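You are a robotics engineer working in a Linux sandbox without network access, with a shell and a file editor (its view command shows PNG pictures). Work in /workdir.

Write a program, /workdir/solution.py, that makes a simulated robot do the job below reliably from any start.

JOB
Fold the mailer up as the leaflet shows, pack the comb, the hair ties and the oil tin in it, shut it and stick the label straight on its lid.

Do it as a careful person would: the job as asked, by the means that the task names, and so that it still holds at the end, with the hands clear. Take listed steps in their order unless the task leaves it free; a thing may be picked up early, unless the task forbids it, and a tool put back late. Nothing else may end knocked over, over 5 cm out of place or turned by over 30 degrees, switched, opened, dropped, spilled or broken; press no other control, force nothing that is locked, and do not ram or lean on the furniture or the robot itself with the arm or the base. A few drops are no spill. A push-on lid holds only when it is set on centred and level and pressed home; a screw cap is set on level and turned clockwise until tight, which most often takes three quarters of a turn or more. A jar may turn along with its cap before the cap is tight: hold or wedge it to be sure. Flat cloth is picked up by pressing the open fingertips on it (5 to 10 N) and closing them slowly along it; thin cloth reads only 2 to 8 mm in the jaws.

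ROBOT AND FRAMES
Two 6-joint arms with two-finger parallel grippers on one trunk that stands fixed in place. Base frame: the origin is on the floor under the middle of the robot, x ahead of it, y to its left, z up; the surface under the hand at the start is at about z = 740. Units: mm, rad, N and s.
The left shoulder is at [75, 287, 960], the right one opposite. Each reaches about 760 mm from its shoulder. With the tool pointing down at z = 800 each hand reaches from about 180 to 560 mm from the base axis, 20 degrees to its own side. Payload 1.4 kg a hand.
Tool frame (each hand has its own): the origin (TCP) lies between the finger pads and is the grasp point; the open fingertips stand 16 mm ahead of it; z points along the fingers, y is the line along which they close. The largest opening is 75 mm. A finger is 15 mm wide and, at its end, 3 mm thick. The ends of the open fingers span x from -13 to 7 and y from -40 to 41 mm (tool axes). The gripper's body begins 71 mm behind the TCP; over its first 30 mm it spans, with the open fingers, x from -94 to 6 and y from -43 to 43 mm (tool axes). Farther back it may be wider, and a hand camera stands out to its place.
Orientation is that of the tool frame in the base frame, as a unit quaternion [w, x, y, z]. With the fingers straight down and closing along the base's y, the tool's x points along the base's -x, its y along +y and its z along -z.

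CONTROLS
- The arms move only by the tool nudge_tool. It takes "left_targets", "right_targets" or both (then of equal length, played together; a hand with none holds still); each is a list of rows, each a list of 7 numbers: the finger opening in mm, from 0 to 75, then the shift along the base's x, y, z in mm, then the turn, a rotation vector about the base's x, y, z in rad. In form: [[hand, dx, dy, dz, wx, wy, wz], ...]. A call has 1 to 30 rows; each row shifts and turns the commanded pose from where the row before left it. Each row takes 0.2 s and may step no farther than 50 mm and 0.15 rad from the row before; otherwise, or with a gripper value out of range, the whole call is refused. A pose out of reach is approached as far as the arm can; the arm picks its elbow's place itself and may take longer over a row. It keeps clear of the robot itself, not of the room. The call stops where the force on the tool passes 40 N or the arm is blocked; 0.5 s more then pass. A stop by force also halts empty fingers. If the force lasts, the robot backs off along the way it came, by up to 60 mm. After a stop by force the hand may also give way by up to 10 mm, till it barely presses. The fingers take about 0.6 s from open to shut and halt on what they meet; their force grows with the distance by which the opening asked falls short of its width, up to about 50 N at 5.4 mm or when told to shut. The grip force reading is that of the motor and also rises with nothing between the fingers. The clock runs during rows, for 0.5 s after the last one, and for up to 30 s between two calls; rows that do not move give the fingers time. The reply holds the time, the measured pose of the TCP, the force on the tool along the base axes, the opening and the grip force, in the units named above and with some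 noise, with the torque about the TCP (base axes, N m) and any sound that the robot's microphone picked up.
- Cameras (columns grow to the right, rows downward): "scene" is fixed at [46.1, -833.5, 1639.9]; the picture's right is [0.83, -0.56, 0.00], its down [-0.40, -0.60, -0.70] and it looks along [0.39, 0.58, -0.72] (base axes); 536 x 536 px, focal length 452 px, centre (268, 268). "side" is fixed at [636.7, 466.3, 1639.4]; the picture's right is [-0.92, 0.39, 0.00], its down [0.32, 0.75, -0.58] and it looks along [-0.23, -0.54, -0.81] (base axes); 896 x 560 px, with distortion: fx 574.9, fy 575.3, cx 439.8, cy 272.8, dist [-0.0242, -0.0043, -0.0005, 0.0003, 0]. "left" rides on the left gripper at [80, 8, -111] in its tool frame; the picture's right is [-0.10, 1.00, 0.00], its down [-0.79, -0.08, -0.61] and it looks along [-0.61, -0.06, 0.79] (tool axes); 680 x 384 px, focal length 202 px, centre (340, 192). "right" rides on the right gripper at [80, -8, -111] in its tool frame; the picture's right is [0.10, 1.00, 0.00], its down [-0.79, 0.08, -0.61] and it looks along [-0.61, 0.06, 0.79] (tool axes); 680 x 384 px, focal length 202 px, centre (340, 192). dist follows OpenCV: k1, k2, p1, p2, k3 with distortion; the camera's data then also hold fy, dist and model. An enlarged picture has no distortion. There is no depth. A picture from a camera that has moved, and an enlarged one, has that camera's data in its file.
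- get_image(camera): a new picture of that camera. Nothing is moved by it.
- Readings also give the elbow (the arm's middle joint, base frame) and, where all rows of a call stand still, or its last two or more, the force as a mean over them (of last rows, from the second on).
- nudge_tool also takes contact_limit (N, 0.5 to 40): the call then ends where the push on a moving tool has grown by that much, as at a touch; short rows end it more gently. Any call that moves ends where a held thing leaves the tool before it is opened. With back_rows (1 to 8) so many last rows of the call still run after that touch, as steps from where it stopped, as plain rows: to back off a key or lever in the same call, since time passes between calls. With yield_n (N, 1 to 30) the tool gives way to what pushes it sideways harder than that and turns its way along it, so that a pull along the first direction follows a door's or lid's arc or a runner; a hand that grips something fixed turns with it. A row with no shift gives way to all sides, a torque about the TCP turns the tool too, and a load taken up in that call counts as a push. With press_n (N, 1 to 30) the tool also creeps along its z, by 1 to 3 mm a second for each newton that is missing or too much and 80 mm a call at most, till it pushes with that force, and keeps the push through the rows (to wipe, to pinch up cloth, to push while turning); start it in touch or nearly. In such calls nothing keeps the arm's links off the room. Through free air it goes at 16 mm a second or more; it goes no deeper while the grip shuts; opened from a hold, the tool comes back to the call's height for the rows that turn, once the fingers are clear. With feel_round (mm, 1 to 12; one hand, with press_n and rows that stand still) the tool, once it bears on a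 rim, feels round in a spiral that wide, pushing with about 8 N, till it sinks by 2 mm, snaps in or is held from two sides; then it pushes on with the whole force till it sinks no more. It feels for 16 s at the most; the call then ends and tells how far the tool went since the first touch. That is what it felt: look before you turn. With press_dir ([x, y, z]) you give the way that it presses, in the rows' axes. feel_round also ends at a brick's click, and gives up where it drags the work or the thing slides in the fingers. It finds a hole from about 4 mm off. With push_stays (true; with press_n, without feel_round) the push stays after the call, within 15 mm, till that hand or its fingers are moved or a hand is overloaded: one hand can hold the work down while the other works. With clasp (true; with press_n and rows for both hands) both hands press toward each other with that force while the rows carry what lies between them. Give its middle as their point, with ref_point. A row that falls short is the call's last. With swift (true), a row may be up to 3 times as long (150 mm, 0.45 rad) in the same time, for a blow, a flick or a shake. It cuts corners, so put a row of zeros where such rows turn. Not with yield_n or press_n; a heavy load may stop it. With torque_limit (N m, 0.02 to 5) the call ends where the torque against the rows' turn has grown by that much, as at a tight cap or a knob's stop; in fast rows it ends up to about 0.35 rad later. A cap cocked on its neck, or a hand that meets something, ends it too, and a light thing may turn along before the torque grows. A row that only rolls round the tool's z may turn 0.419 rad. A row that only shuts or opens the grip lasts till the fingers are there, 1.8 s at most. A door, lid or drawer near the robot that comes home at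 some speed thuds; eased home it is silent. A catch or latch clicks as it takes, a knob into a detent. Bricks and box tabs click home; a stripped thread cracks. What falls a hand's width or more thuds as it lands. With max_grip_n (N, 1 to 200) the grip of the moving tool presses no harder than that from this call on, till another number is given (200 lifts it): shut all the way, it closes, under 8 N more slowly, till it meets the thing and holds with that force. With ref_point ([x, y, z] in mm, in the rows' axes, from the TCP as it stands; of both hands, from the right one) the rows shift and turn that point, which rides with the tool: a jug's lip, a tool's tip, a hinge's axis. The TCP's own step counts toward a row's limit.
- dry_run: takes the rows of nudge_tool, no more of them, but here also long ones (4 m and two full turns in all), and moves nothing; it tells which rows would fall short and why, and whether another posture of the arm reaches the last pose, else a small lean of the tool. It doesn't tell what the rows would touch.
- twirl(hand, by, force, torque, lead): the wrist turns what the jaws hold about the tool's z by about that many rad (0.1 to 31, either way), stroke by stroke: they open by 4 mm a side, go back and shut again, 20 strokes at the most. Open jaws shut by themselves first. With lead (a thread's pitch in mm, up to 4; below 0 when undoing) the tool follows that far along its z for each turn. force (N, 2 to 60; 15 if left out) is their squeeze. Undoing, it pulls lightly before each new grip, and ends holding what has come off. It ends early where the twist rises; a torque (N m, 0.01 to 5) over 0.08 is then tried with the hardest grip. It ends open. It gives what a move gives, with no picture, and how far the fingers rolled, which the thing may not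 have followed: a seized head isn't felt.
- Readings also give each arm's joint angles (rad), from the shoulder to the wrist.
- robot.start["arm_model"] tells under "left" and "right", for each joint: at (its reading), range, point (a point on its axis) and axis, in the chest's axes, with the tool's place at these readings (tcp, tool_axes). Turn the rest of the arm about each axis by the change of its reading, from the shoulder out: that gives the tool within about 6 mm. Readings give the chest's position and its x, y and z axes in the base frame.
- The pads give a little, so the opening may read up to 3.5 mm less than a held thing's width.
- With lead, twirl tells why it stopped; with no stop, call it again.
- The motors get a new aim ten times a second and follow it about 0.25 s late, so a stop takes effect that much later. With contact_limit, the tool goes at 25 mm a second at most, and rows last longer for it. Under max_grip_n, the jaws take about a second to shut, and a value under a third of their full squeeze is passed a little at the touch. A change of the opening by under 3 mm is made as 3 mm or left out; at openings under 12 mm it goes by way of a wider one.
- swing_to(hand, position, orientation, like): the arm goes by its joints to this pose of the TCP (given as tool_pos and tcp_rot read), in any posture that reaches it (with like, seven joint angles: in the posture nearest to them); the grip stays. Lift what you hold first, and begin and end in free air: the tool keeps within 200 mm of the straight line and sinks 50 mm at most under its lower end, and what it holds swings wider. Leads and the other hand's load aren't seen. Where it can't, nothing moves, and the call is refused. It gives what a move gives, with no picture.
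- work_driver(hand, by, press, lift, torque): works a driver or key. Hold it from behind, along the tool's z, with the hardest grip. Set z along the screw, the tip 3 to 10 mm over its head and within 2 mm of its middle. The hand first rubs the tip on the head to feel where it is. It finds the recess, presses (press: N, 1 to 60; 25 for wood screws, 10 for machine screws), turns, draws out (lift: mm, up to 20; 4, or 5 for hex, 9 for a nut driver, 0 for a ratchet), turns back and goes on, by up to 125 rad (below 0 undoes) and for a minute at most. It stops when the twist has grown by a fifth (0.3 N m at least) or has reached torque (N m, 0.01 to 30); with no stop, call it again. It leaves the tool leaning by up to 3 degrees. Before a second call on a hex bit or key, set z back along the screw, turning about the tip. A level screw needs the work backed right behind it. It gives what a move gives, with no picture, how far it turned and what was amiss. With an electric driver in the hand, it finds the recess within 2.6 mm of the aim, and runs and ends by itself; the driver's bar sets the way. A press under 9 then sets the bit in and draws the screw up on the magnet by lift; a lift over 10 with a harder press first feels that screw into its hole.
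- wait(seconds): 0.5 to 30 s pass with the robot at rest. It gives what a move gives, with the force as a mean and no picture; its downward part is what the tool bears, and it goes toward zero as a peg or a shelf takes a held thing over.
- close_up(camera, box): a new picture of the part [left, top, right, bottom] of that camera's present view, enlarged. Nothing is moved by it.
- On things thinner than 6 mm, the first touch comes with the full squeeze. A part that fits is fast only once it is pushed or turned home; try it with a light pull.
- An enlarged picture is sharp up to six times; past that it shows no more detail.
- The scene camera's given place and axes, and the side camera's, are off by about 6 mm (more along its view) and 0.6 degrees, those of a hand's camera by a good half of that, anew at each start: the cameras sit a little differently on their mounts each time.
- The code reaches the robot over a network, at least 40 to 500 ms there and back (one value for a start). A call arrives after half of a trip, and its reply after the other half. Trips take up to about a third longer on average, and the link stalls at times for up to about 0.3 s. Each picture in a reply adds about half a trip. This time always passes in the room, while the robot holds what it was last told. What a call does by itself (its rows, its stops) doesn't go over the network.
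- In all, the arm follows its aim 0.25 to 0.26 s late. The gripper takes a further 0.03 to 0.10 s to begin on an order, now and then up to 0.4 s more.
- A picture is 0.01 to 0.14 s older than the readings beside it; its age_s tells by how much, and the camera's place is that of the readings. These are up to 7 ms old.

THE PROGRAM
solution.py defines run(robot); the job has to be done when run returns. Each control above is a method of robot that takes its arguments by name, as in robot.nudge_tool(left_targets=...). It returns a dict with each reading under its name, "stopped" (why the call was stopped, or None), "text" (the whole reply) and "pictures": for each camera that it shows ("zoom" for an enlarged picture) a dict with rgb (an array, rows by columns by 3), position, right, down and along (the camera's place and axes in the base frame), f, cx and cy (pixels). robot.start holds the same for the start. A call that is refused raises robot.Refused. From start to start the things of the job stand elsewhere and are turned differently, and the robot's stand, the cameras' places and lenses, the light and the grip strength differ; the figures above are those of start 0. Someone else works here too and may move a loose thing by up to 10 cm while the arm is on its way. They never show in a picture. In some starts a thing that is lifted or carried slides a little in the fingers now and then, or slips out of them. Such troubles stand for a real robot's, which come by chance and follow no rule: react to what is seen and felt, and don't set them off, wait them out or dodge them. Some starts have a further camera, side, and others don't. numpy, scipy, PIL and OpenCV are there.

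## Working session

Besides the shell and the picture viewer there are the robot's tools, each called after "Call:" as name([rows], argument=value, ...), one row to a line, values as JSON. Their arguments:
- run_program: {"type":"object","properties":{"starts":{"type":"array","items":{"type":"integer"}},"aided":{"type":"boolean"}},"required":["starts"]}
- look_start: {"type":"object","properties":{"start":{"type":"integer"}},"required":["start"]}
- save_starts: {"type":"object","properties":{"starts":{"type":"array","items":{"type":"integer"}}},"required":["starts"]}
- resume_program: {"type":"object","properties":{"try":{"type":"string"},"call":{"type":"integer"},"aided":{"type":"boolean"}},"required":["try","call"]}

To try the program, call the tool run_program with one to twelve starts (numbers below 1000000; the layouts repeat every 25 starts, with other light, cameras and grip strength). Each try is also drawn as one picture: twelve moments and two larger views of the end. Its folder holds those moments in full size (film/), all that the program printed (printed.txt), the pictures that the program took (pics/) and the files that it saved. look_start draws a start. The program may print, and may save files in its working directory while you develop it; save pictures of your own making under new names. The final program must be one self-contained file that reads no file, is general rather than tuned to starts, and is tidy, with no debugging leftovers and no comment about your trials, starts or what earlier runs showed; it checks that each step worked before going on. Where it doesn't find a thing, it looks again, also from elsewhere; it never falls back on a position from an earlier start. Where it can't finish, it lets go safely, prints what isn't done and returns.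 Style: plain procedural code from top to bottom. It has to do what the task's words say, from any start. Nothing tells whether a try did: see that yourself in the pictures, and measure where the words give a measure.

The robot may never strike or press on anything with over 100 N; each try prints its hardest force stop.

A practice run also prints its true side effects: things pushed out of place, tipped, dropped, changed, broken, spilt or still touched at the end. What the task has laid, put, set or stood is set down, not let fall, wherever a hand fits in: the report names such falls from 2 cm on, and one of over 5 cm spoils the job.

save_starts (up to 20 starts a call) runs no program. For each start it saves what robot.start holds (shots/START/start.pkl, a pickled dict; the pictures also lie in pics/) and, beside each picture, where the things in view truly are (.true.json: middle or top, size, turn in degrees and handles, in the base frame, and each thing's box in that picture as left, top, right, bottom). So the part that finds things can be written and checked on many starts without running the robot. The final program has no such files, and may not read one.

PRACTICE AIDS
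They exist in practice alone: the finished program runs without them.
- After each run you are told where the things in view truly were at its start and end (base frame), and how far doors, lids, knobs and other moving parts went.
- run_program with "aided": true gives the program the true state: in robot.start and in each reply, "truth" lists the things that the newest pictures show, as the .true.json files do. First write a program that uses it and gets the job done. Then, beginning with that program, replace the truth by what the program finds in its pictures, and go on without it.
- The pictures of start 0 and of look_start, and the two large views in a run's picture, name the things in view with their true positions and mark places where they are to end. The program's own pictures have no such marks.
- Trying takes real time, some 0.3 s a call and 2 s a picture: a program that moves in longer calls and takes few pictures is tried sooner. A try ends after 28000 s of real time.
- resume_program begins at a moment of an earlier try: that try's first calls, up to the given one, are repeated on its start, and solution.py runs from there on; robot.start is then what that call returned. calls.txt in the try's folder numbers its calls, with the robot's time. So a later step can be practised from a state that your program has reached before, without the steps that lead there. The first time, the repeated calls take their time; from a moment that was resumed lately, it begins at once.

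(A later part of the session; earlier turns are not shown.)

```bash
cd /workdir && wc -c dev/*.py && cat dev/kin.py dev/box.py dev/mot.py
```

```text
 3130 dev/box.py
 1673 dev/cal.py
  412 dev/cal22.py
 4247 dev/dbg.py
 2899 dev/goods.py
 7816 dev/j1.py
14822 dev/j2.py
 6106 dev/j3.py
 2379 dev/kin.py
 1189 dev/main.py
13755 dev/mot.py
 7353 dev/see.py
11487 dev/vis.py
77268 total
import math
import re
import cv2
import numpy as np
from scipy.optimize import least_squares
from scipy.spatial.distance import cdist
from scipy.spatial.transform import Rotation as Rot
A=lambda *v: np.array(v[0] if len(v)==1 else v,float)
def rot(v): return cv2.Rodrigues(np.asarray(v,float).reshape(3,1))[0]
def rvec(R): return Rot.from_matrix(R).as_rotvec()
def qmat(q): return Rot.from_quat([q[1],q[2],q[3],q[0]]).as_matrix()
def unit(v): v=np.asarray(v,float); return v/np.linalg.norm(v)
def T(R=None,p=(0,0,0)):
    M=np.eye(4)
    if R is not None: M[:3,:3]=R
    M[:3,3]=p; return M
def Rz(deg): return rot([0,0,np.radians(deg)])
def Ry(deg): return rot([0,np.radians(deg),0])
def Rx(deg): return rot([np.radians(deg),0,0])
DOWN=np.diag([-1.,1,-1])
J=[0,1,3,4,5,6]
def make_arm(start,h):
    m=start['arm_model'][h]; C=A(start['chest position'])
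    U,_,V=np.linalg.svd(A(m['tool_axes']).T)
    arm=dict(at=A(m['at'])[J],lo=A(m['range'])[J,0],hi=A(m['range'])[J,1],pt=A(m['point'])[J]+C,ax=A([unit(m['axis'][j]) for j in J]),tool=T(U@V,A(m['tcp'])+C))
    return dict(arm,twist=twists(arm))
def fk(arm,q,full=False):
    """The tool's pose at these joint angles (or at a stack of them); with full, also the joints' places and axes."""
    M=np.eye(4); P=[];X=[]
    for i,(p,x) in enumerate(zip(arm['pt'],arm['ax'])):
        P.append(M[...,:3,:3]@p+M[...,:3,3]); X.append(M[...,:3,:3]@x)
        W=arm['twist'][i]; t=(q[...,i]-arm['at'][i])[...,None,None]
        M=M@(np.eye(4)+np.sin(t)*W+(1-np.cos(t))*(W@W))
    M=M@arm['tool']
    return (M,A(np.broadcast_arrays(*P)),A(np.broadcast_arrays(*X))) if full else M
def twists(arm):
    W=np.zeros((6,4,4))
    for i,(p,x) in enumerate(zip(arm['pt'],arm['ax'])): W[i,:3,:3]=np.cross(np.eye(3),x); W[i,:3,3]=np.cross(p,x)
    return W
def jac(arm,q):
    M,P,X=fk(arm,q,True)
    return M,np.vstack([np.cross(X,M[:3,3]-P).T,X.T])
def ik(arm,G,q,offset=0,margin=0.03,n=40):
    q=A(q).copy(); W=A(1,1,1,200,200,200)
    for _ in range(n):
        M,Jm=jac(arm,q); e=np.r_[G[:3,3]-M[:3,3],rvec(G[:3,:3]@M[:3,:3].T)]*W
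        if np.linalg.norm(e)<0.2: break
        Jw=Jm*W[:,None]; d=np.linalg.solve(Jw.T@Jw+25*np.eye(6),Jw.T@e)
        q=np.clip(q+d*min(1,0.4/np.abs(d).max()),arm['lo']+offset+margin,arm['hi']+offset-margin)
    return q,np.linalg.norm(e)
def pose(r,h): return T(qmat(r[h+'_tcp_rot']),r[h+'_tool_pos'])
def quad(x0,x1,y0,y1): return A([(x0,y0),(x1,y0),(x1,y1),(x0,y1)])
def symmetric(half): return A(half+[(-x,y) for x,y in half[::-1]])
def net():
    """The blank's panels: the parent, a point on the crease, the way out from it, and the outline."""
    panels={'base':(None,(0,0),(1,0),quad(-98.3,98.3,-59,59)),
     'front':('base',(0,-59),(0,-1),symmetric([(95,-59),(95,-124),(11,-124),(7,-116.5),(2,-114)])),
     'back':('base',(0,59),(0,1),quad(-95,95,59,124)),
     'lid':('back',(0,124),(0,1),quad(-87.2,87.2,124,238.6)),
     'flap':('lid',(0,238.6),(0,1),symmetric([(83.2,238.6),(83.2,275),(81.5,284),(76,292),(63,297)]))}
    ear=A([(95,62),(146,62),(150.5,67),(150.5,106),(126.5,119.2),(95,122)])
    for s in (1,-1):
        panels['front ear',s]=('front',(95*s,0),(s,0),ear*(s,-1))
        panels['back ear',s]=('back',(95*s,0),(s,0),ear*(s,1))
        panels['outer',s]=('base',(98.3*s,0),(s,0),quad(98.3*s,163.3*s,-60.5,60.5))
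        panels['top',s]=(('outer',s),(163.3*s,0),(s,0),quad(163.3*s,170.2*s,-58,58))
        panels['inner',s]=(('top',s),(170.2*s,0),(s,0),A([(170.2,-56.7),(233.3,-53.6),(233.3,-42),(235.4,-41),(235.4,-21),(233.3,-20),(233.3,20),(235.4,21),(235.4,41),(233.3,42),(233.3,53.6),(170.2,56.7)])*(s,1))
        panels['wing',s]=('lid',(87.2*s,0),(s,0),A([(87.2,125.5),(105,130),(118.3,139.7),(133.2,157.6),(143.6,174),(144,212),(87.2,232)])*(s,1))
    return panels
PANELS=net()
NAMES=list(PANELS)
def fold(name,angle):
    """A panel's frame in its parent's, at this bend."""
    _,at,out,_=PANELS[name]; R=rot(A(out[1],-out[0],0)*np.radians(angle)); o=A(*at,1.5)
    return T(R,o-R@o)
def panel_frame(name,bends):
    parent=PANELS[name][0]
    return np.eye(4) if parent is None else panel_frame(parent,bends)@fold(name,bends.get(name,0))
def panel_frames(B,bends):
    frames={}
    for name,panel in PANELS.items(): frames[name]=frames[panel[0]]@fold(name,bends.get(name,0)) if panel[0] else B
    return A(list(frames.values()))
def hangs_on(name,other): return name is not None and (name==other or hangs_on(PANELS[name][0],other))
def chart():
    """The panel's number at each half millimetre of the flat blank."""
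    ids=np.full((1200,1200),-1,'i2')
    for k,(_,_,_,outline) in enumerate(PANELS.values()):
        cv2.fillPoly(ids,[np.round((outline+(300,200))*32).astype('i4')],k,shift=4)
    return ids
CHART=chart()
def panel_at(xy):
    i=np.clip((xy+(300,200))*2+0.5,0,1199).astype(int)
    return CHART[i[...,1],i[...,0]]
def rims():
    """Points along the panels' edges: place, outward direction, panel, and whether the edge is cut."""
    found=[]
    for k,(_,_,_,outline) in enumerate(PANELS.values()):
        for a,b in zip(outline,np.roll(outline,-1,0)):
            length=np.linalg.norm(b-a); n=A(b[1]-a[1],a[0]-b[0])/length
            if length<10: continue
            for p in np.linspace(a,b,2*int(length/5.5)+1)[1::2]:
                out=n if panel_at(p-n*1.5)==k else -n
                found.append((*p,*out,k,panel_at(p+out)<0))
    found=A(found)
    return found[:,:2],found[:,2:4],found[:,4].astype(int),found[:,5]>0
RIM,RIM_OUT,RIM_PANEL,RIM_CUT=rims()
HANDS=('left','right')
SIDE={'left':-1,'right':1}
OTHER={'left':'right','right':'left'}
TABLE=740.
TIP=A(0,0,16)
BIAS=np.radians([0.1,-0.1,-0.25,0.05,0.08,0.08])
PLAY=np.radians([0.14,0.07,0.05,0.05,0.12,0.05])
STIFF=A(80,80,80,10,10,10)*1000
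ARM={}; S={}
def band(a,q):
    """Joint friction, as the angle by which each joint trails its command."""
    M,P,X=fk(a,q,True)
    mass=[(1,(P[1]+P[2])/2,1.5),(2,(P[2]+P[3])/2,1.0),(3,(P[3]+P[4])/2,0.45),(4,P[5],0.4),(5,(M@[-35,0,-100,1])[:3],0.7)]
    load=A([abs(sum(m*(X[j,1]*(p-P[j])[0]-X[j,0]*(p-P[j])[1]) for k,p,m in mass if k>=j)) for j in range(6)])*0.00981
    return np.radians(A(0.3,0.3,0.35,0.72,0.55,0.55)+A(0,0.11,0.11,0.22,0.1,0)*load)
def setup(robot):
    first={name:lens(p,cam_T(p)) for name,p in robot.start['pictures'].items()}
    S.update(robot=robot,r=robot.start,clicks=0,B=None,bends={},blocks=[],goods={},lenses=first,fixes={},slack={})
    for h in HANDS:
        a=ARM[h]=make_arm(robot.start,h); G=pose(robot.start,h)
        a.update(cmd=G,q=a['at'].copy(),qd=a['at'].copy(),lead=np.zeros(6),extra=np.zeros(6),w=75.,sent=75.,push=np.zeros(3),pivot=TIP,lost=False,cal=np.zeros(18),load=[])
        a['cam']=np.linalg.inv(G)@cam_T(robot.start['pictures'][h])
def true_fk(h,q,cal=None):
    a=ARM[h]; c=a['cal'] if cal is None else cal; R=rot(np.radians(c[9:12])); o=a['pt'][0]
    return T(R,o-R@o+c[6:9])@fk(a,q+np.radians(c[:6]))
def true_ik(h,G,q):
    a=ARM[h]; c=a['cal']; R=rot(np.radians(c[9:12])); o=a['pt'][0]; dq=np.radians(c[:6])
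    q,e=ik(a,np.linalg.inv(T(R,o-R@o+c[6:9]))@G,q+dq,dq)
    return q-dq,e
def mount(h,cal=None):
    c=ARM[h]['cal'] if cal is None else cal
    return ARM[h]['cam']@T(rot(np.radians(c[15:18])),c[12:15])
def here(h): return true_fk(h,ARM[h]['q'])
def aim(h): return true_fk(h,ARM[h]['qd'])
def pt(M,p): return np.asarray(p,float)@M[:3,:3].T+M[:3,3]
def mix(Ma,Mb,t,pivot=TIP):
    R=rot(rvec(Mb[:3,:3]@Ma[:3,:3].T)*t)@Ma[:3,:3]
    return T(R,pt(Ma,pivot)*(1-t)+pt(Mb,pivot)*t-R@pivot)
def gap(Ma,Mb): return np.linalg.norm(Ma[:3,3]-Mb[:3,3]),np.linalg.norm(rvec(Mb[:3,:3]@Ma[:3,:3].T))
def take(r):
    S['r']=r
    for h in HANDS: ARM[h]['q']=A(r[h+'_joint angles'])[J]
    S['clicks']+=sum(line.count('click') for line in r['text'].splitlines() if line.startswith('heard'))
    note(r)
def hold(seconds): take(S['robot'].wait(seconds=seconds))
def width(h): return S['r'][h+'_width']
def insist(holds,trouble):
    if not holds: raise RuntimeError(trouble)
def state(h): a=ARM[h]; return a['qd'],a['w'],a['push'],a['pivot']
def rows_to(states):
    """Rows that take the hands to these states (joints, opening, push, its point), allowing for friction and load."""
    steps={}
    for h,(q,w,push,pivot) in states.items():
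        a=ARM[h]; b=band(a,q)
        a['extra']*=np.exp(-np.abs(q-a['qd'])/0.03)
        a.update(lead=np.clip(a['lead']+8*(q-a['qd'])/b,-1,1),qd=q,push=push,pivot=pivot)
        if abs(w-a['sent'])>=3 or w==a['w']: a['sent']=w
        M,P,X=fk(a,q,True); give=np.cross(X,pt(M,pivot)-P)@push/STIFF
        G=fk(a,np.clip(q+a['lead']*b+BIAS+a['extra']+give,a['lo']+0.012,a['hi']-0.012))
        steps[h]=np.r_[G[:3,3]-a['cmd'][:3,3],rvec(G[:3,:3]@a['cmd'][:3,:3].T)]; a.update(cmd=G,w=w)
    k=int(max(max(np.linalg.norm(s[:3])/49,np.linalg.norm(s[3:])/0.147) for s in steps.values()))+1
    return [{h:[float(ARM[h]['sent']),*map(float,s/k)] for h,s in steps.items()}]*k
def play(tracks,rest=2,**limits):
    """Plays the hands' tracks of states. After a jolt has stopped them, it takes them up again, twice at most."""
    count=max(map(len,tracks.values()))+rest; i=jolts=0; rows=[]
    while i<count or rows:
        while i<count and len(rows)<30:
            rows+=[(i,row) for row in rows_to({h:t[min(i,len(t)-1)] for h,t in tracks.items()})]; i+=1
        sent,rows=rows[:30],rows[30:]
        r=S['robot'].nudge_tool(**{h+'_targets':[row[h] for _,row in sent] for h in tracks},**limits); take(r)
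        short=re.search(r'out of reach[^\n]*?row (\d+)',r['text'])
        if not r['stopped'] and not short: continue
        found=short or re.search(r'row (\d+)',r['stopped']); k=min(int(found[1]),len(sent)) if found else len(sent)
        idle={h:[state(h)] for h in HANDS if h not in tracks}
        for h in HANDS if r['stopped'] else tracks:
            a=ARM[h]; G=pose(r,h)
            if not r['stopped']:
                G=a['cmd'].copy(); a['lost']=True
                for _,row in reversed(sent[k:]+rows): G=T(rot(row[h][4:]).T@G[:3,:3],G[:3,3]-row[h][1:4])
            a.update(cmd=G,qd=a['q'].copy(),lead=np.zeros(6),extra=np.zeros(6),push=np.zeros(3))
        jolts+=1
        if jolts>2 or 'contact_limit' in limits: return False
        i=sent[k-1][0]; rows=[]
        if r['stopped']: tracks={**tracks,**idle}
        else: i=min(i+1,count-1)
        for t in (0.25,0.5,0.75) if r['stopped'] else ():
            now={h:v[min(i,len(v)-1)] for h,v in tracks.items()}
            rows+=[(i,row) for row in rows_to({h:(ARM[h]['q']+(q-ARM[h]['q'])*t,w,push*t,pivot) for h,(q,w,push,pivot) in now.items()})]
    return True
def way(G,w=None,push=(0,0,0),pivot=TIP):
    """A waypoint: tool pose, opening, force to bear with, and the tool point that travels straight."""
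    return dict(G=G,w=w,push=A(push),pivot=A(pivot))
def move(speed=30,rest=2,limits={},**paths):
    """Moves the hands through their waypoints, at so many mm a row."""
    paths={h:[way(aim(h),ARM[h]['w'],ARM[h]['push'])]+(p if isinstance(p,list) else [p]) for h,p in paths.items()}
    tracks={h:[] for h in paths}; count=max(map(len,paths.values()))
    for p in paths.values(): p+=[p[-1]]*(count-len(p))
    for i in range(count-1):
        n=1
        for p in paths.values():
            a,b=p[i],p[i+1]; b=p[i+1]=dict(b,w=a['w'] if b['w'] is None else b['w'])
            far=np.linalg.norm(pt(a['G'],b['pivot'])-pt(b['G'],b['pivot']))
            n=max(n,int(np.ceil(max(far/speed,gap(a['G'],b['G'])[1]/min(0.12,speed*0.008),np.linalg.norm(a['push']-b['push'])/4))))
        for h,p in paths.items():
            a,b=p[i],p[i+1]
            for t in np.arange(1,n+1)/n:
                q,e=true_ik(h,mix(a['G'],b['G'],t,b['pivot']),tracks[h][-1][0] if tracks[h] else ARM[h]['qd'])
                tracks[h].append((q,a['w']+(b['w']-a['w'])*t,a['push']+(b['push']-a['push'])*t,b['pivot']))
            if e>2: say('IK short',h,e,b['G'][:3,3],np.degrees(q)) #dbg
            insist(e<20,f'the {h} hand cannot reach its work')
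    return play(tracks,rest,**limits)
def solve(h,G):
    """Joint angles for a pose, elbow up, and what is left of the miss."""
    best=None
    for seed in [ARM[h]['qd']]+[A(0.7,0.7,1.3,0.8,1.57,roll) for roll in (0.7,-1.5,1.9)]:
        q,e=true_ik(h,G,seed)
        if best is None or e<best[1]: best=q,e
        if e<1: break
    return best
def resync(h):
    """After a row has fallen short, puts the commanded pose back where it is reckoned to be."""
    a=ARM[h]
    if not a['lost']: return
    G=fk(a,a['q']); x,y,z,w=Rot.from_matrix(G[:3,:3]).as_quat()
    try: take(S['robot'].swing_to(hand=h,position=G[:3,3].tolist(),orientation=[w,x,y,z],like=list(S['r'][h+'_joint angles'])))
    except S['robot'].Refused: return
    a.update(cmd=G,qd=a['q'].copy(),lead=np.zeros(6),extra=np.zeros(6),lost=False)
def spheres(h,Q,w):
    """Balls (middle, radius) that cover hand and arm, for each row of joint angles."""
    M,P,X=fk(ARM[h],Q+np.radians(ARM[h]['cal'][:6]),True)
    parts=[(x,s*y,z,r) for s in (1,-1) for x,y,z,r in ((0,w/2,13,5),(-6,w/2+2,-2,11),(-16,w/2+4,-24,21),(-20,20,-66,28),(-68,20,-66,28))]
    parts=A(parts+[(-44,0,z,32) for z in (-105,-135,-165)]+[(20,0,-115,8),(50,0,-115,8),(82,-8*SIDE[h],-116,22)]+ARM[h]['load'])
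    C=np.einsum('nij,kj->kni',M[:,:3,:3],parts[:,:3])+M[:,:3,3]
    motor=X[4]*np.sign(((P[4]-C[12])*X[4]).sum(-1,keepdims=True))
    links=[C[12]+motor*45,C[12]+motor*62]+[P[2]+(P[3]-P[2])*k for k in np.linspace(0,1,7)]
    return np.concatenate([C,A(links)]).transpose(1,0,2),np.r_[parts[:,3],[34]*len(links)]
def arm_balls():
    """Balls (x, y, z, radius) that roughly fill both arms as they stand."""
    balls=[]
    for h in HANDS:
        q=ARM[h]['q']; middles,radii=spheres(h,q[None],ARM[h]['w']); P=fk(ARM[h],q,True)[1]
        balls+=[*np.c_[middles[0],radii*0.9],*((*p,34) for p in np.linspace(P[1],P[2],8))]
    return balls
PLATFORM=np.eye(4),(-500,-900,0),(157,900,845)
def distance(C,blocks):
    """How far points are from these blocks (frame, low corner, high corner)."""
    local=[((C-M[:3,3])@M[:3,:3],lo,hi) for M,lo,hi in blocks]
    return np.min([np.linalg.norm(L-np.clip(L,lo,hi),axis=-1) for L,lo,hi in local],0)
def room(h,Q,w):
    """How far the arm stays from the mailer, the table, the robot and the feeder, for each row of joint angles."""
    C,r=spheres(h,Q,w); o=OTHER[h]; D,s=spheres(o,ARM[o]['q'][None],ARM[o]['w'])
    card=[] if S['B'] is None else [(M,(*p[3].min(0),0),(*p[3].max(0),3)) for M,p in zip(panel_frames(S['B'],S['bends']),PANELS.values())]
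    d=np.min([distance(C,[PLATFORM])-18,distance(C,[PLATFORM]+card+S['blocks']),C[...,2]-TABLE-15],0)
    return (np.minimum(d,(np.linalg.norm(C[:,:,None]-D[0],axis=-1)-s).min(-1)-10)-r).min(1)
def reachable(h,*waypoints):
    """Whether the arm gets to these waypoints with its joints off their stops, clear of the platform and the feeder."""
    a=ARM[h]
    for wp in waypoints:
        outward=unit((wp['G'][:3,3]-a['pt'][0])*(1,1,0)); q,e=solve(h,wp['G'])
        if e>1 or np.minimum(q-a['lo'],a['hi']-q).min()<0.07 or true_ik(h,T(None,outward*12)@wp['G'],q)[1]>1: return False
        C,r=spheres(h,q[None],wp['w'] or 0)
        if (np.minimum(distance(C,[PLATFORM])-18,distance(C,[PLATFORM]+S['blocks']))-r)[0,10:].min()<10: return False
    return True
def joint_line(points):
    steps=[int(np.ceil((np.abs(b-a)/A(.08,.08,.1,.13,.13,.14)).max()))+1 for a,b in zip(points,points[1:])]
    return np.vstack([np.linspace(a,b,n+1)[1:] for a,b,n in zip(points,points[1:],steps)])
def route(h,q1,w):
    """Joint angles that lead to q1 round all that stands in the way."""
    a=ARM[h]; q0=a['qd']; ends=room(h,A([q0,q1]),w); luck=np.random.default_rng(0)
    def cost(via):
        Q=joint_line([q0,*via,q1]); gone=np.cumsum(np.abs(np.diff(np.vstack([q0,Q]),axis=0))@A(1,1,1,.6,.6,.3))
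        wanted=np.minimum(np.minimum(ends[0]+45*gone,ends[1]+45*(gone[-1]-gone))-3,30)
        return np.maximum(wanted-room(h,Q,w),0).max(),gone[-1]
    via=np.linspace(q0,q1,4)[1:3]; best=cost(via)
    for i in range(700 if best[0] else 0):
        trial=np.clip(via+luck.normal(size=(2,6))*luck.choice([.04,.12,.3])*(luck.random((2,6))<.5),a['lo']+.12,a['hi']-.12); c=cost(trial)
        if c[0]+3*c[1]<best[0]+3*best[1]: via,best=trial,c
        if i>300 and best[0]<1: break
    if i_dbg(best): say('route',h,A(best),ends) #dbg
    return joint_line([q0,*via,q1])
def i_dbg(b): return b[0]>3 #dbg
def swing(rest=1,**goals):
    """Takes each hand in turn to a waypoint in free air."""
    for h,goal in goals.items():
        resync(h); q,e=solve(h,goal['G']); a=ARM[h]; w=a['w'] if goal['w'] is None else goal['w']
        if e>2: say('IK short',h,e,goal['G'][:3,3],np.degrees(q)) #dbg
        insist(e<20,f'the {h} hand cannot reach its work')
        if np.abs(q-a['q']).max()<0.03 and abs(w-a['w'])<3: continue
        play({h:[(q,w,np.zeros(3),TIP) for q in route(h,q,max(w,a['w']))]},rest)
        a['lost']|=bool(gap(here(h),aim(h))[0]>8)
        if a['lost']:
            say('RESYNC',gap(here(h),aim(h))[0]) #dbg
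            resync(h); move(**{h:goal})
def grip(h,w,force=200,rest=4):
    a=ARM[h]; play({h:[(a['qd'],w,a['push'],a['pivot'])]},rest,max_grip_n=force)
    return width(h)
def trim(*hands,tol=1.2,tries=3):
    """Works off what friction has left between the hands and their aims."""
    for _ in range(tries):
        off=[h for h in hands if gap(here(h),aim(h))[0]>tol]
        if not off: return
        for h in off:
            a=ARM[h]; e=a['qd']-a['q']; big=np.abs(e)>np.radians([0.08,0.1,0.1,0.2,0.25,0.4])
            a['extra']=np.where(big,np.where(e*a['lead']>0,a['extra']+0.8*e,0),a['extra']); a['lead']=np.where(big,np.sign(e),a['lead'])
        play({h:[state(h)] for h in off},2)
def tool(z,x):
    z=unit(z); x=unit(A(x)-z*(z@A(x))); return A([x,np.cross(z,x),z]).T
def lean(azimuth,tilt):
    """The direction that points to this azimuth, so many degrees off straight down."""
    a,t=np.radians([azimuth,tilt]); return A(np.cos(a)*np.sin(t),np.sin(a)*np.sin(t),-np.cos(t))
def toward(azimuth): return lean(azimuth,90)
def hand(F,p,z,x,w=0,finger=None,push=(0,0,0)):
    """A waypoint in frame F, which may be mirrored: fingertips at p, pointing along z, camera toward x.
    With finger, the fingertip that lies toward that direction goes to p."""
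    R=tool(F[:3,:3]@A(z),F[:3,:3]@A(x)); pivot=TIP
    if finger is not None: pivot=A(0,np.sign(R[:,1]@F[:3,:3]@A(finger))*w/2,16)
    return way(T(R,pt(F,p)-R@pivot),w,F[:3,:3]@A(push),pivot)
def shifted(wp,by,**changes): return dict(wp,G=T(None,by)@wp['G'],**{'push':np.zeros(3),**changes})
def rise(by,speed,*hands): move(speed,0,**{h:way(T(None,(0,0,by))@aim(h)) for h in hands})
def lift_off(*hands,by=70): rise(4,8,*hands); rise(by,20,*hands)
WORLD=T(None,(0,0,TABLE))
def mirror(B,s): return B@np.diag([s,1,1,1.])
def station(x,y,yaw): return T(Rz(yaw),(x,y,TABLE))
def between(B0,B1,t): return mix(B0,B1,np.clip(t,0,1),np.zeros(3))
def offset(F0,F1):
    """How far apart two frames on the table are, in mm and degrees."""
    return np.linalg.norm(F1[:2,3]-F0[:2,3]),abs(heading(F0[:3,:3].T@F1[:3,0]))
REST={'left':way(T(Rz(-20)@DOWN,(300,330,960))),'right':way(T(Rz(20)@DOWN,(280,-300,960)))}
def withdraw(*hands): swing(**{h:REST[h] for h in hands})
```

```bash
cd /workdir && cat dev/j1.py dev/see.py dev/main.py dev/dbg.py
```

```text
GOODS={'comb':(560,(0,3),0),'hair ties':(340,(30,-13),5),'oil tin':(440,(-42,-14),6)}
def footprint(name,F):
    """Points that fill a thing's outline on the table."""
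    length,breadth,_=SIZES[name]; grid=np.mgrid[-1:1:9j,-1:1:5j].reshape(2,-1).T
    if name=='oil tin': grid=grid/np.maximum(np.linalg.norm(grid,axis=1,keepdims=True),1)
    return pt(F,np.c_[grid*(length,breadth)/2,0*grid[:,0]])[:,:2]
def elbow_room(name,F):
    """How far a thing at F would lie from the other goods and from the mailer."""
    others=[footprint(other,G) for other,G in S['goods'].items() if other!=name]
    card=[pt(M,np.c_[RIM,0*RIM_PANEL][RIM_PANEL==k])[:,:2] for k,M in enumerate(panel_frames(S['B'],S['bends']))]
    return cdist(footprint(name,F),np.vstack(others+card)).min()
def radial(h,F): return heading(F[:3,3]-ARM[h]['pt'][0])
def round_thing(F,tilt,z=7,w=75): return hand(F,(2,0,z),lean(0,tilt),toward(180),w)
def grasp(name,F,tilts):
    """The thing's frame, turned away from the left arm, and the first of these tilts at which that arm can take it; or None."""
    if name=='oil tin': F=station(*F[:2,3],radial('left',F))
    elif F[:3,0]@toward(radial('left',F))<0: F=F@T(Rz(180))
    return next(((F,tilt) for tilt in tilts if reachable('left',round_thing(F,tilt),round_thing(F,tilt,80))),None)
def holds_thing(name): return abs(width('left')-SIZES[name][1]+1.5)<6
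def take_up(name,tilts):
    """Lifts one of the goods a little with the left hand. Gives its frame and the hand's tilt, or None if it is out of reach."""
    for _ in range(8):
        plan=grasp(name,S['goods'][name],tilts)
        if plan is None: return None
        swing(3,left=round_thing(*plan,80)); S['goods'][name]=find(name,plan[0]); closer=grasp(name,S['goods'][name],plan[1:])
        if closer is None or np.any(A(offset(plan[0],closer[0]))>15) or gap(aim('left'),round_thing(*plan,80)['G'])[0]>5: continue
        move(12,3,left=[round_thing(*closer,45),round_thing(*closer)]); trim('left')
        if pt(here('left'),TIP)[2]<TABLE+13: grip('left',0,15,6)
        rep('got '+name,'left')
        if holds_thing(name): rise(30,10,'left')
        if holds_thing(name): return closer
        grip('left',75); rise(80,20,'left'); S['goods'][name]=find(name,closer[0])
    raise RuntimeError(f'the {name} will not stay in the hand')
TILTS=(22,10,32,0,40,-15)
def draw_in(name):
    """Draws a thing that lies too far off nearer, under one fingertip."""
    F=S['goods'][name]; az=radial('left',F); top=SIZES[name][2]
    def tip(F,tilt,z,push=(0,0,0)): return hand(WORLD,(*F[:2,3],z),lean(az,tilt),toward(az+(180 if tilt<45 else 90)),0,push=push)
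    tilt=next((tilt for tilt in (25,38,48,56,62) if reachable('left',tip(F,tilt,top),tip(F,tilt,top+45))),None)
    insist(tilt,f'the {name} is out of reach')
    def fine(F1): return min(elbow_room(name,between(F,F1,t)) for t in (.3,.6,1))>min(12,elbow_room(name,F)-3)
    ends=[T(None,toward(az+180+turn)*far)@F for far in (50,80,110,140,170) for turn in (0,-25,25,-50,50)]
    F1=next((F1 for F1 in ends if fine(F1) and grasp(name,T(None,toward(az)*20)@F1,(32,22))),ends[10])
    swing(3,left=tip(F,tilt,top+45)); S['goods'][name]=find(name,F)
    if offset(F,S['goods'][name])[0]>12: return
    pull=unit(F1[:3,3]-F[:3,3])*2.5-(0,0,4); rep('draw %d'%offset(F,F1)[0],'left')
    move(8,2,left=[tip(F,tilt,top+6),tip(F,tilt,top,(0,0,-4))]); move(8,2,left=tip(F1,tilt,top,pull)); rep('drawn','left')
    lift_off('left',by=45); S['goods'][name]=find(name,F1)
def parked(name):
    F=S['goods'][name]
    return footprint(name,F)[:,1].min()>385 and elbow_room(name,F)>14 and grasp(name,F,TILTS[:1]) is not None
def berth(name,tilt):
    """A free place for a thing, to the left of the work."""
    places=[station(x,y,yaw) for x in range(315,630,15) for y in (430,455,480) for yaw in (10,35,60)]
    places.sort(key=lambda F:abs(F[0,3]-GOODS[name][0])+2*abs(F[1,3]-450)+heading(F[:3,0]))
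    for F in places:
        if footprint(name,F)[:,1].min()>395 and elbow_room(name,F)>24 and reachable('left',round_thing(F,tilt)) and grasp(name,F,TILTS[:1]): return F
    raise RuntimeError(f'there is no room to put the {name} aside')
def put_aside(name,F,tilt):
    """Carries the thing in the left hand low over the table to a free place."""
    F1=S['goods'][name]=berth(name,tilt)
    move(20,0,left=round_thing(F1,tilt,37,0))
    if not holds_thing(name): grip('left',75); rise(60,20,'left'); S['goods'][name]=find(name); return
    move(8,2,left=round_thing(F1,tilt,6,0)); rep('set '+name,'left'); grip('left',75,200,2); rise(75,25,'left'); S['goods'][name]=find(name,F1)
def park(name):
    for _ in range(6):
        if parked(name): return
        plan=take_up(name,TILTS)
        if plan: put_aside(name,*plan)
        else: draw_in(name)
    insist(parked(name),f'the {name} is in the way')
def clear_table():
    """Puts the goods aside, within the left hand's reach."""
    tilts={name:(grasp(name,F,TILTS) or (F,90))[1] for name,F in S['goods'].items()}
    for name in sorted(GOODS,key=lambda name:(tilts[name],-S['goods'][name][1,3])): park(name)
HOLDS=[(s*x,y) for s in (1,-1) for x,y in ((110,20),(110,-20),(195,0),(120,90),(120,-90),(55,180))]+[(0,-90),(0,20),(0,140),(0,215)]
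def on_blank(h,B,p,z,push=(0,0,0)): return hand(WORLD,pt(B,(*p,z-TABLE)),lean(90*SIDE[h],15),toward(180+60*SIDE[h]),0,push=push)
def plan_slide(B,B1):
    """A point on the blank for each hand, by which they can slide it from B to B1; or None."""
    path=[between(B,B1,t) for t in np.linspace(0,1,6)]
    tracks={p:A([pt(F,(*p,0)) for F in path]) for p in HOLDS}
    def strain(h,p): return np.abs(np.linalg.norm((tracks[p]-ARM[h]['pt'][0])[:,:2],axis=1)-370).max()
    fit={h:[p for p in HOLDS if strain(h,p)<150 and reachable(h,*(on_blank(h,F,p,3) for F in (B,B1)))] for h in HANDS}
    pairs=[(a,b) for a in fit['left'] for b in fit['right'] if (tracks[a]-tracks[b])[:,1].min()>140 and math.dist(a,b)>180]
    return min((dict(zip(HANDS,pair)) for pair in pairs),key=lambda holds:sum(strain(*item) for item in holds.items()),default=None)
def off_feeder(B,B1):
    """Whether the flat blank gets from B to B1 without coming nearer to the feeder than it may."""
    def apart(F): return distance(corners(F,{}),S['blocks'][:1]).min()
    return min(apart(between(B,B1,t)) for t in np.linspace(0.2,1,5))>min(20,apart(B)-2)
def slide(goal):
    """Slides the flat blank to a place under two fingertips, in as many stages as that takes."""
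    for _ in range(9):
        B=look(free=HANDS); far,turn=offset(B,goal)
        if far<10 and turn<4: return
        stages=[T(None,(0,aside,0))@between(B,goal,share) for share in (1,.6,.4,.25,.15) for aside in (0,50)[:1+(share<1)] if share*turn<70]
        B1,holds=next(((B1,holds) for B1 in stages if off_feeder(B,B1) and (holds:=plan_slide(B,B1))),(None,None))
        insist(holds,'the blank cannot be slid into place'); say('slide',B[:2,3],heading(B[:3,0]),B1[:2,3],heading(B1[:3,0]),holds)
        def drawn(h,t):
            F,p=between(B,B1,t),holds[h]
            return on_blank(h,F,p,3,3.5*unit(pt(between(B,B1,t+.05),(*p,0))-pt(between(B,B1,t-.05),(*p,0)))-(0,0,5))
        swing(**{h:on_blank(h,B,holds[h],70) for h in HANDS})
        if offset(B,look())[0]>10: continue
        move(12,2,**{h:[on_blank(h,B,holds[h],6),on_blank(h,B,holds[h],3,(0,0,-5))] for h in HANDS})
        move(8,3,**{h:[drawn(h,t) for t in np.linspace(0,1,6)] for h in HANDS})
        move(15,0,**{h:[on_blank(h,B1,holds[h],4),on_blank(h,B1,holds[h],100)] for h in HANDS}); S['B']=B1; look(reach=18)
    raise RuntimeError('the blank will not slide into place')
def bench(x,y,yaw):
    """A place to work on the mailer. Those for work on its right side keep away from a feeder that stands close."""
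    return station(x,y+(y>0)*np.clip(S['label'][1,3]+285,0,40),yaw)
def camera_pose(name):
    """Where a camera is now, as far as is known."""
    return here(name)@mount(name) if name in HANDS else S['fixes'].get(name,np.eye(4))@S['lenses'][name]['C']
def snap(name,points=None,margin=0):
    """One camera's picture, sorted by hue: a close-up of these points, or its whole view. None if they are out of view."""
    view=dict(S['lenses'][name],C=camera_pose(name)); box=[0,0,*view['size']]
    if points is not None:
        uv,depth=project(view,(np.reshape(points,(-1,1,3))+np.vstack([np.eye(3),-np.eye(3)])*margin).reshape(-1,3))
        uv=np.clip(uv[depth>10],0,view['size'])
        if not len(uv) or np.ptp(uv,axis=0).min()<24: return None
        box=[*uv.min(0),*uv.max(0)]
    reply=S['robot'].close_up(camera=name,box=[int(v) for v in box]); p=reply['pictures']['zoom']; note(reply,name)
    if name in HANDS: q=seen_q(name,p); C,slack=true_fk(name,q)@mount(name),(15,4)
    else: q=None; C,slack=S['fixes'].get(name,np.eye(4))@cam_T(p),(6,.6)
    return dict(develop(p,C,S['slack'].get(name,slack),arm_balls()),name=name,q=q)
def snaps(points=None,margin=0,names=None):
    return [shot for shot in (snap(name,points,margin) for name in names or S['lenses']) if shot]
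def corners(B,bends):
    """The corners of all panels."""
    return np.vstack([pt(M,np.c_[p[3],0*p[3][:,0]]) for M,p in zip(panel_frames(B,bends),PANELS.values())])
def in_sight(name,frames):
    """How many of the mailer's edge points the arms leave in a camera's view."""
    view=dict(S['lenses'][name],C=camera_pose(name)); uv=contour(view,frames)[2].astype(int)
    return (covered(view,arm_balls())[uv[:,1],uv[:,0]]==0).sum()
def peer(h,point,turn):
    """Takes a free hand to where its camera looks at a point, so many degrees round from its own side."""
    back=heading(ARM[h]['pt'][0]-point)+turn
    for height in (170,220,270):
        g=way(T(tool((0,0,-1),toward(back)),point+toward(back)*(0.7*height)+(0,0,height)))
        if reachable(h,g) and room(h,solve(h,g['G'])[0][None],ARM[h]['w'])[0]>25: return swing(3,**{h:g})
def look(expected={},free=(),reach=8):
    """Finds the mailer's place and bends. Expected gives a guess and its spread for the panels that have just been bent.
    Where the pictures leave doubt it looks more widely, and then from elsewhere with the free hands."""
    bends={**S['bends'],**{n:guess for n,(guess,_) in expected.items()}}; spread={n:wide for n,(_,wide) in expected.items()}
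    points=np.vstack([corners(S['B'],{**bends,**{n:bends[n]+k*spread[n] for n in spread}}) for k in (-2,0,2)]); best=None
    for h,turn in [(None,0)]+[(h,turn) for turn in (0,40,-40) for h in free]:
        if h: peer(h,pt(S['B'],(0,20,30)),turn)
        names=[name for name in S['lenses'] if in_sight(name,panel_frames(S['B'],bends))>10]
        for wide in (reach,55):
            fit=locate(snaps(points,20+2*wide,names),dict(B=S['B'],bends=bends,reach=wide),spread); saw(fit,spread,wide)
            sound=fit['share']>0.64 and fit['count']>40 and fit['blur']<3
            if sound: break
        if sound: best=fit
        if sound and all(fit['doubt'][n]<4 for n in spread): break
    insist(best or not free,'the mailer is not to be seen')
    if best: S['B'],bends=best['B'],{n:angle*(abs(angle)>2) for n,angle in best['bends'].items()}
    S['bends']=bends
    return S['B']
def bend(name,guess,spread,*free):
    """Looks how far a panel is bent."""
    look({name:(guess,spread)},free)
    return S['bends'][name]
def find(name,near=None,free=('left',)):
    """The frame of one of the goods or of the label. It looks where the thing was, then all round, then from elsewhere."""
    F=None
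    for margin in (90,190) if near is not None else ():
        F=spot(snaps(pt(near,(0,0,SIZES[name][2])),margin),name,near)
        if F is not None: return found(name,F)
    spots=((520,-330),(480,-150),(650,0)) if name=='label' else ((380,280),(600,300),(600,60),(400,480))
    for x,y in ((0,0),*spots):
        for h in free if x else (): peer(h,A(x,y,TABLE),0)
        F=spot(snaps(A(x,y,TABLE),240) if x else snaps(),name)
        if F is not None: return found(name,F)
    raise RuntimeError(f'the {name} is not to be seen')
VIEWS=((0,0,0,380,60,900),(-45,0,0,350,-30,860),(-120,0,0,390,0,840),(-90,-40,0,400,160,840),(-60,-40,0,350,30,820),(0,-30,0,420,0,830),(0,0,-40,350,0,830),(50,0,0,330,130,860))
def find_blank():
    """Finds the flat blank roughly, with cameras that are not yet measured in."""
    for turn in (None,0,40):
        for h in HANDS if turn is not None else (): peer(h,A(400,0,TABLE),turn)
        shots=snaps(); B=search_blank(shots); fits=[]
        for shot in shots:
            place=search_place([shot],B,{},45,8); fits.append(refine([shot],place,{},{},dict(B=place,bends={},reach=20),(9,5,3)))
        fits=[fit for fit in fits if fit['count']>60 and fit['share']>0.6]
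        say('blank',B[:2,3],heading(B[:3,0]),[(f['shots'][0]['name'],int(f['count']),f['B'][:2,3].round().tolist()) for f in fits])
        if fits: return min(fits,key=lambda fit:fit['blur'])['B']
    raise RuntimeError('the blank is not to be seen')
def view_blank(h):
    """Shows the blank to one hand's camera from all sides."""
    s=-SIDE[h]; middle=pt(S['B'],(0,80,0)); shots=[snap(h)]
    shift=A(np.clip((middle[0]-420)*0.6,-30,50),np.clip(middle[1]*0.5,-50,50),0)
    for yaw,pitch,roll,x,y,z in VIEWS:
        g=way(T(Rz(yaw*s)@Ry(pitch)@Rx(roll*s)@DOWN,A(x,y*s,z)+shift))
        for up in (0,25,50):
            q,miss=solve(h,shifted(g,(0,0,up))['G'])
            if miss<3 and room(h,q[None],75)[0]>20: swing(4,**{h:shifted(g,(0,0,up))}); shots.append(snap(h)); break
    withdraw(h)
    return shots
def measure_in():
    """Learns from the flat blank how the arms and the cameras truly stand. Tells whether that has worked."""
    fixed=snaps(corners(S['B'],{}),60,[name for name in S['lenses'] if name not in HANDS]); shots=view_blank('right')+view_blank('left')
    for _ in range(2):
        sights=[(shot,sight_blank(dict(shot,C=true_fk(shot['name'],shot['q'])@mount(shot['name'])),S['B'])) for shot in shots]
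        views=[(shot['name'],shot['q'],*sight) for shot,sight in sights if sight]
        if min(sum(view[0]==h for view in views) for h in HANDS)<3: return False
        S['B']=calibrate(views,S['B'])
    S['slack'].update(left=(1.5,.35),right=(1.5,.35))
    for shot in fixed:
        sight=sight_blank(shot,S['B']); name=shot['name']
        if sight: S['fixes'][name]=sight[0]@np.linalg.inv(shot['C'])@S['fixes'].get(name,np.eye(4)); S['slack'][name]=(.4,.04)
    before=S['B']; tie_truth(len(views))
    return offset(before,look(free=HANDS))[0]<5
def find_feeder(near=None):
    """Finds the label, and marks the feeder and the leaflet behind it as places to keep away from."""
    L=S['label']=find('label',near,('right',)); x,y=L[:2,3]
    S['blocks']=[(L,(-62,-18,0),(62,104,78)),(L,(-30,-40,72),(30,0,78)),(WORLD,(x+165,-900,0),(1200,y+220,330))]
def survey():
    """Finds the blank, the label and the goods, and measures the robot in."""
    withdraw(*HANDS); S['B']=find_blank(); find_feeder(); withdraw(*HANDS)
    if not measure_in():
        S['slack'].clear(); S['B']=find_blank(); withdraw(*HANDS); insist(measure_in(),'the cameras do not agree')
    find_feeder(S['label']); withdraw('right')
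    for name in GOODS: S['goods'][name]=find(name)
def let_go():
    """Frees whatever the hands hold or press, and takes them away."""
    for h in HANDS:
        try:
            resync(h); move(8,0,**{h:way(here(h))}); grip(h,min(75,width(h)+30),200,2)
            move(12,0,**{h:way(aim(h)@T(None,(0,0,-50)))}); withdraw(h)
        except (RuntimeError,S['robot'].Refused) as trouble: print(f'The {h} hand stays where it is: {trouble}')
def run(robot):
    steps=[('finding the things',survey),('putting the goods aside',clear_table),('the front wall',raise_front),('the back wall',raise_back),
           ('the right ears',lambda:fold_ears('right')),('the right side',lambda:roll_side('right')),('the left ears',lambda:fold_ears('left')),('the left side',lambda:roll_side('left')),
           ('packing',pack),('the wings',fold_wings),('shutting the lid',shut),('the label',stick_label)]
    steps=begin(robot,steps) #dbg
    for k,(name,step) in enumerate(steps):
        try: mark(name); step()
        except (RuntimeError,robot.Refused) as trouble:
            failed(name,trouble)
            print(f'Stopped: {trouble}. Not done: '+', '.join(name for name,_ in steps[k:])+'.'); let_go(); return
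    withdraw(*HANDS); mark('end')
import os,pickle,time,json,traceback
np.set_printoptions(suppress=True,linewidth=250,precision=1)
TRUTH={}; OPT=json.load(open('/workdir/opt.json'))
def say(*a):
    with open('out.txt','a') as f: print('%d/%.0f'%(S.get('calls',0),S.get('clock',0)),*[np.round(x,1) if isinstance(x,(np.ndarray,float)) else x for x in a],file=f)
def note(r,cam=None):
    S['calls']=S.get('calls',0)+1; S['clock']=r.get('clock',S.get('clock',0))
    for t in r.get('truth') or []: TRUTH[t['name']]=dict(t,at=S['calls'])
    if r.get('stopped'): say('STOPPED',r['stopped'][:90])
    x=[l[:170] for l in r['text'].split('\n') if l and not l.startswith(('clock','left_','right_','chest','stops so far','stopped in','left joints','right joints','truth'))]
    if x and 'left_width' in r: say('TEXT',x)
    if cam: S['npic']=S.get('npic',0)+1
def short(n): return ''.join(w[0] for w in n.split()[1:]) if n!='mailer lid' else 'lid'
def angles(): return ' '.join(('%s=%.0f'%(short(n),t['now'])) for n,t in sorted(TRUTH.items()) if 'now' in t and not (S.get('late') and abs(t['now']-90)<5 and re.search('ear|er wall|top',n)) and abs(t['now'])>2 and t['at']==S['calls'])
def tpose(n):
    t=TRUTH[n]; return S.get('off',np.eye(4))@T(Rz(t['yaw']),(*t['centre'][:2],740))
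def dB(B,B1): t=np.linalg.inv(B)@B1; return A(t[0,3],t[1,3],heading(t[:3,0])).round().astype(int)
def tie_truth(n):
    if TRUTH: S['off']=np.eye(4); say('views',n,'frame off',dB(S['B'],tpose('mailer'))); S['off']=S['B']@np.linalg.inv(tpose('mailer'))
def rep(tag,h):
    I=np.linalg.inv(S['B']); p=TIP; f=lambda v:v.round().astype(int)
    say(tag,h[0],f(pt(I@here(h),p)),'e',f(pt(I@here(h),p)-pt(I@aim(h),p)),'F',f(I[:3,:3]@A(S['r'][h+'_ft_force'])),'w',width(h),'o',f(pt(I@here(OTHER[h]),p)-pt(I@aim(OTHER[h]),p)),'B',dB(S['B'],tpose('mailer')) if TRUTH else '',angles())
def key(n):
    w=n.split()[1:]; s={'left':-1,'right':1}.get(w[0]); n=' '.join(w[1:] if s else w)
    n={'front wall':'front','back wall':'back','tuck flap':'flap','outer wall':'outer','inner wall':'inner','wall top':'top','lid wing':'wing'}.get(n,n)
    return (n,s) if s else n
def nm(k): return k if isinstance(k,str) else k[0].replace(' ear','E')+'-+'[k[1]>0]
def saw(fit,spread,wide):
    tb={key(n):t['now'] for n,t in TRUTH.items() if 'now' in t and t['at']>S['calls']-5}
    o=' '.join('%s %.0f(%.0f)%s'%(nm(k),fit['bends'][k],fit['doubt'][k],'/%.0f'%tb[k] if k in tb else '') for k in NAMES[1:] if k in spread or k in tb and abs(tb[k]-fit['bends'][k])>5)
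    S['looks']=S.get('looks',0)+1
    say('LOOK%d'%S['looks'],''.join(s['name'][:2] for s in fit['shots']),'r%d n%d s%.2f b%.1f'%(wide,fit['count'],fit['share'],fit['blur']),'mv',dB(S['B'],fit['B']),'err',dB(tpose('mailer'),fit['B']) if TRUTH else '',o)
    pickle.dump(dict(npic=S['npic'],shots=[{k:s[k] for k in('name','C','f','centre','size','slack')} for s in fit['shots']],C0=[camera_pose(s['name']) for s in fit['shots']],B=fit['B'],bends=fit['bends'],B0=S['B'],bends0=S['bends'],spread=spread,wide=wide,balls=arm_balls(),Bt=tpose('mailer') if TRUTH else None,tb=tb),open('looks.pkl','ab'))
def found(name,F):
    say('FOUND',name,F[:2,3],round(heading(F[:3,0])),'mis %.1f'%S['misfit'],'err',dB(tpose(name),F) if name in TRUTH else '','pic',S['npic']); return F
def goods_truth(name):
    if TRUTH: say('IN',name,dB(tpose('mailer'),tpose(name)),TRUTH[name]['centre'][2],TRUTH[name]['tilt'])
def mark(name):
    say('MARK',name,'cpu %.0f'%time.process_time(),time.strftime('%H:%M:%S'))
    if name=='packing': S['late']=1
    pickle.dump((ARM,{k:v for k,v in S.items() if k not in('robot','r')},TRUTH),open('mark_%s.pkl'%name.replace(' ','_'),'wb'))
    if name==OPT.get('stop'): raise SystemExit
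def failed(name,trouble):
    say('FAILED',name,trouble,[f.name for f in traceback.extract_tb(trouble.__traceback__)][1:])
    if OPT.get('halt'): raise SystemExit
def begin(robot,steps):
    if 'arm_model' in robot.start and robot.start['clock']<1: setup(robot); S['calls']=-1; note(robot.start); return steps
    arm,st,tr=pickle.load(open('/workdir/runs/%s/mark_%s.pkl'%(OPT['run'],OPT['from'].replace(' ','_')),'rb')); ARM.update(arm); S.update(st,robot=robot,r=robot.start,npic=0); TRUTH.update(tr)
    return steps[[n for n,_ in steps].index(OPT['from']):]
```

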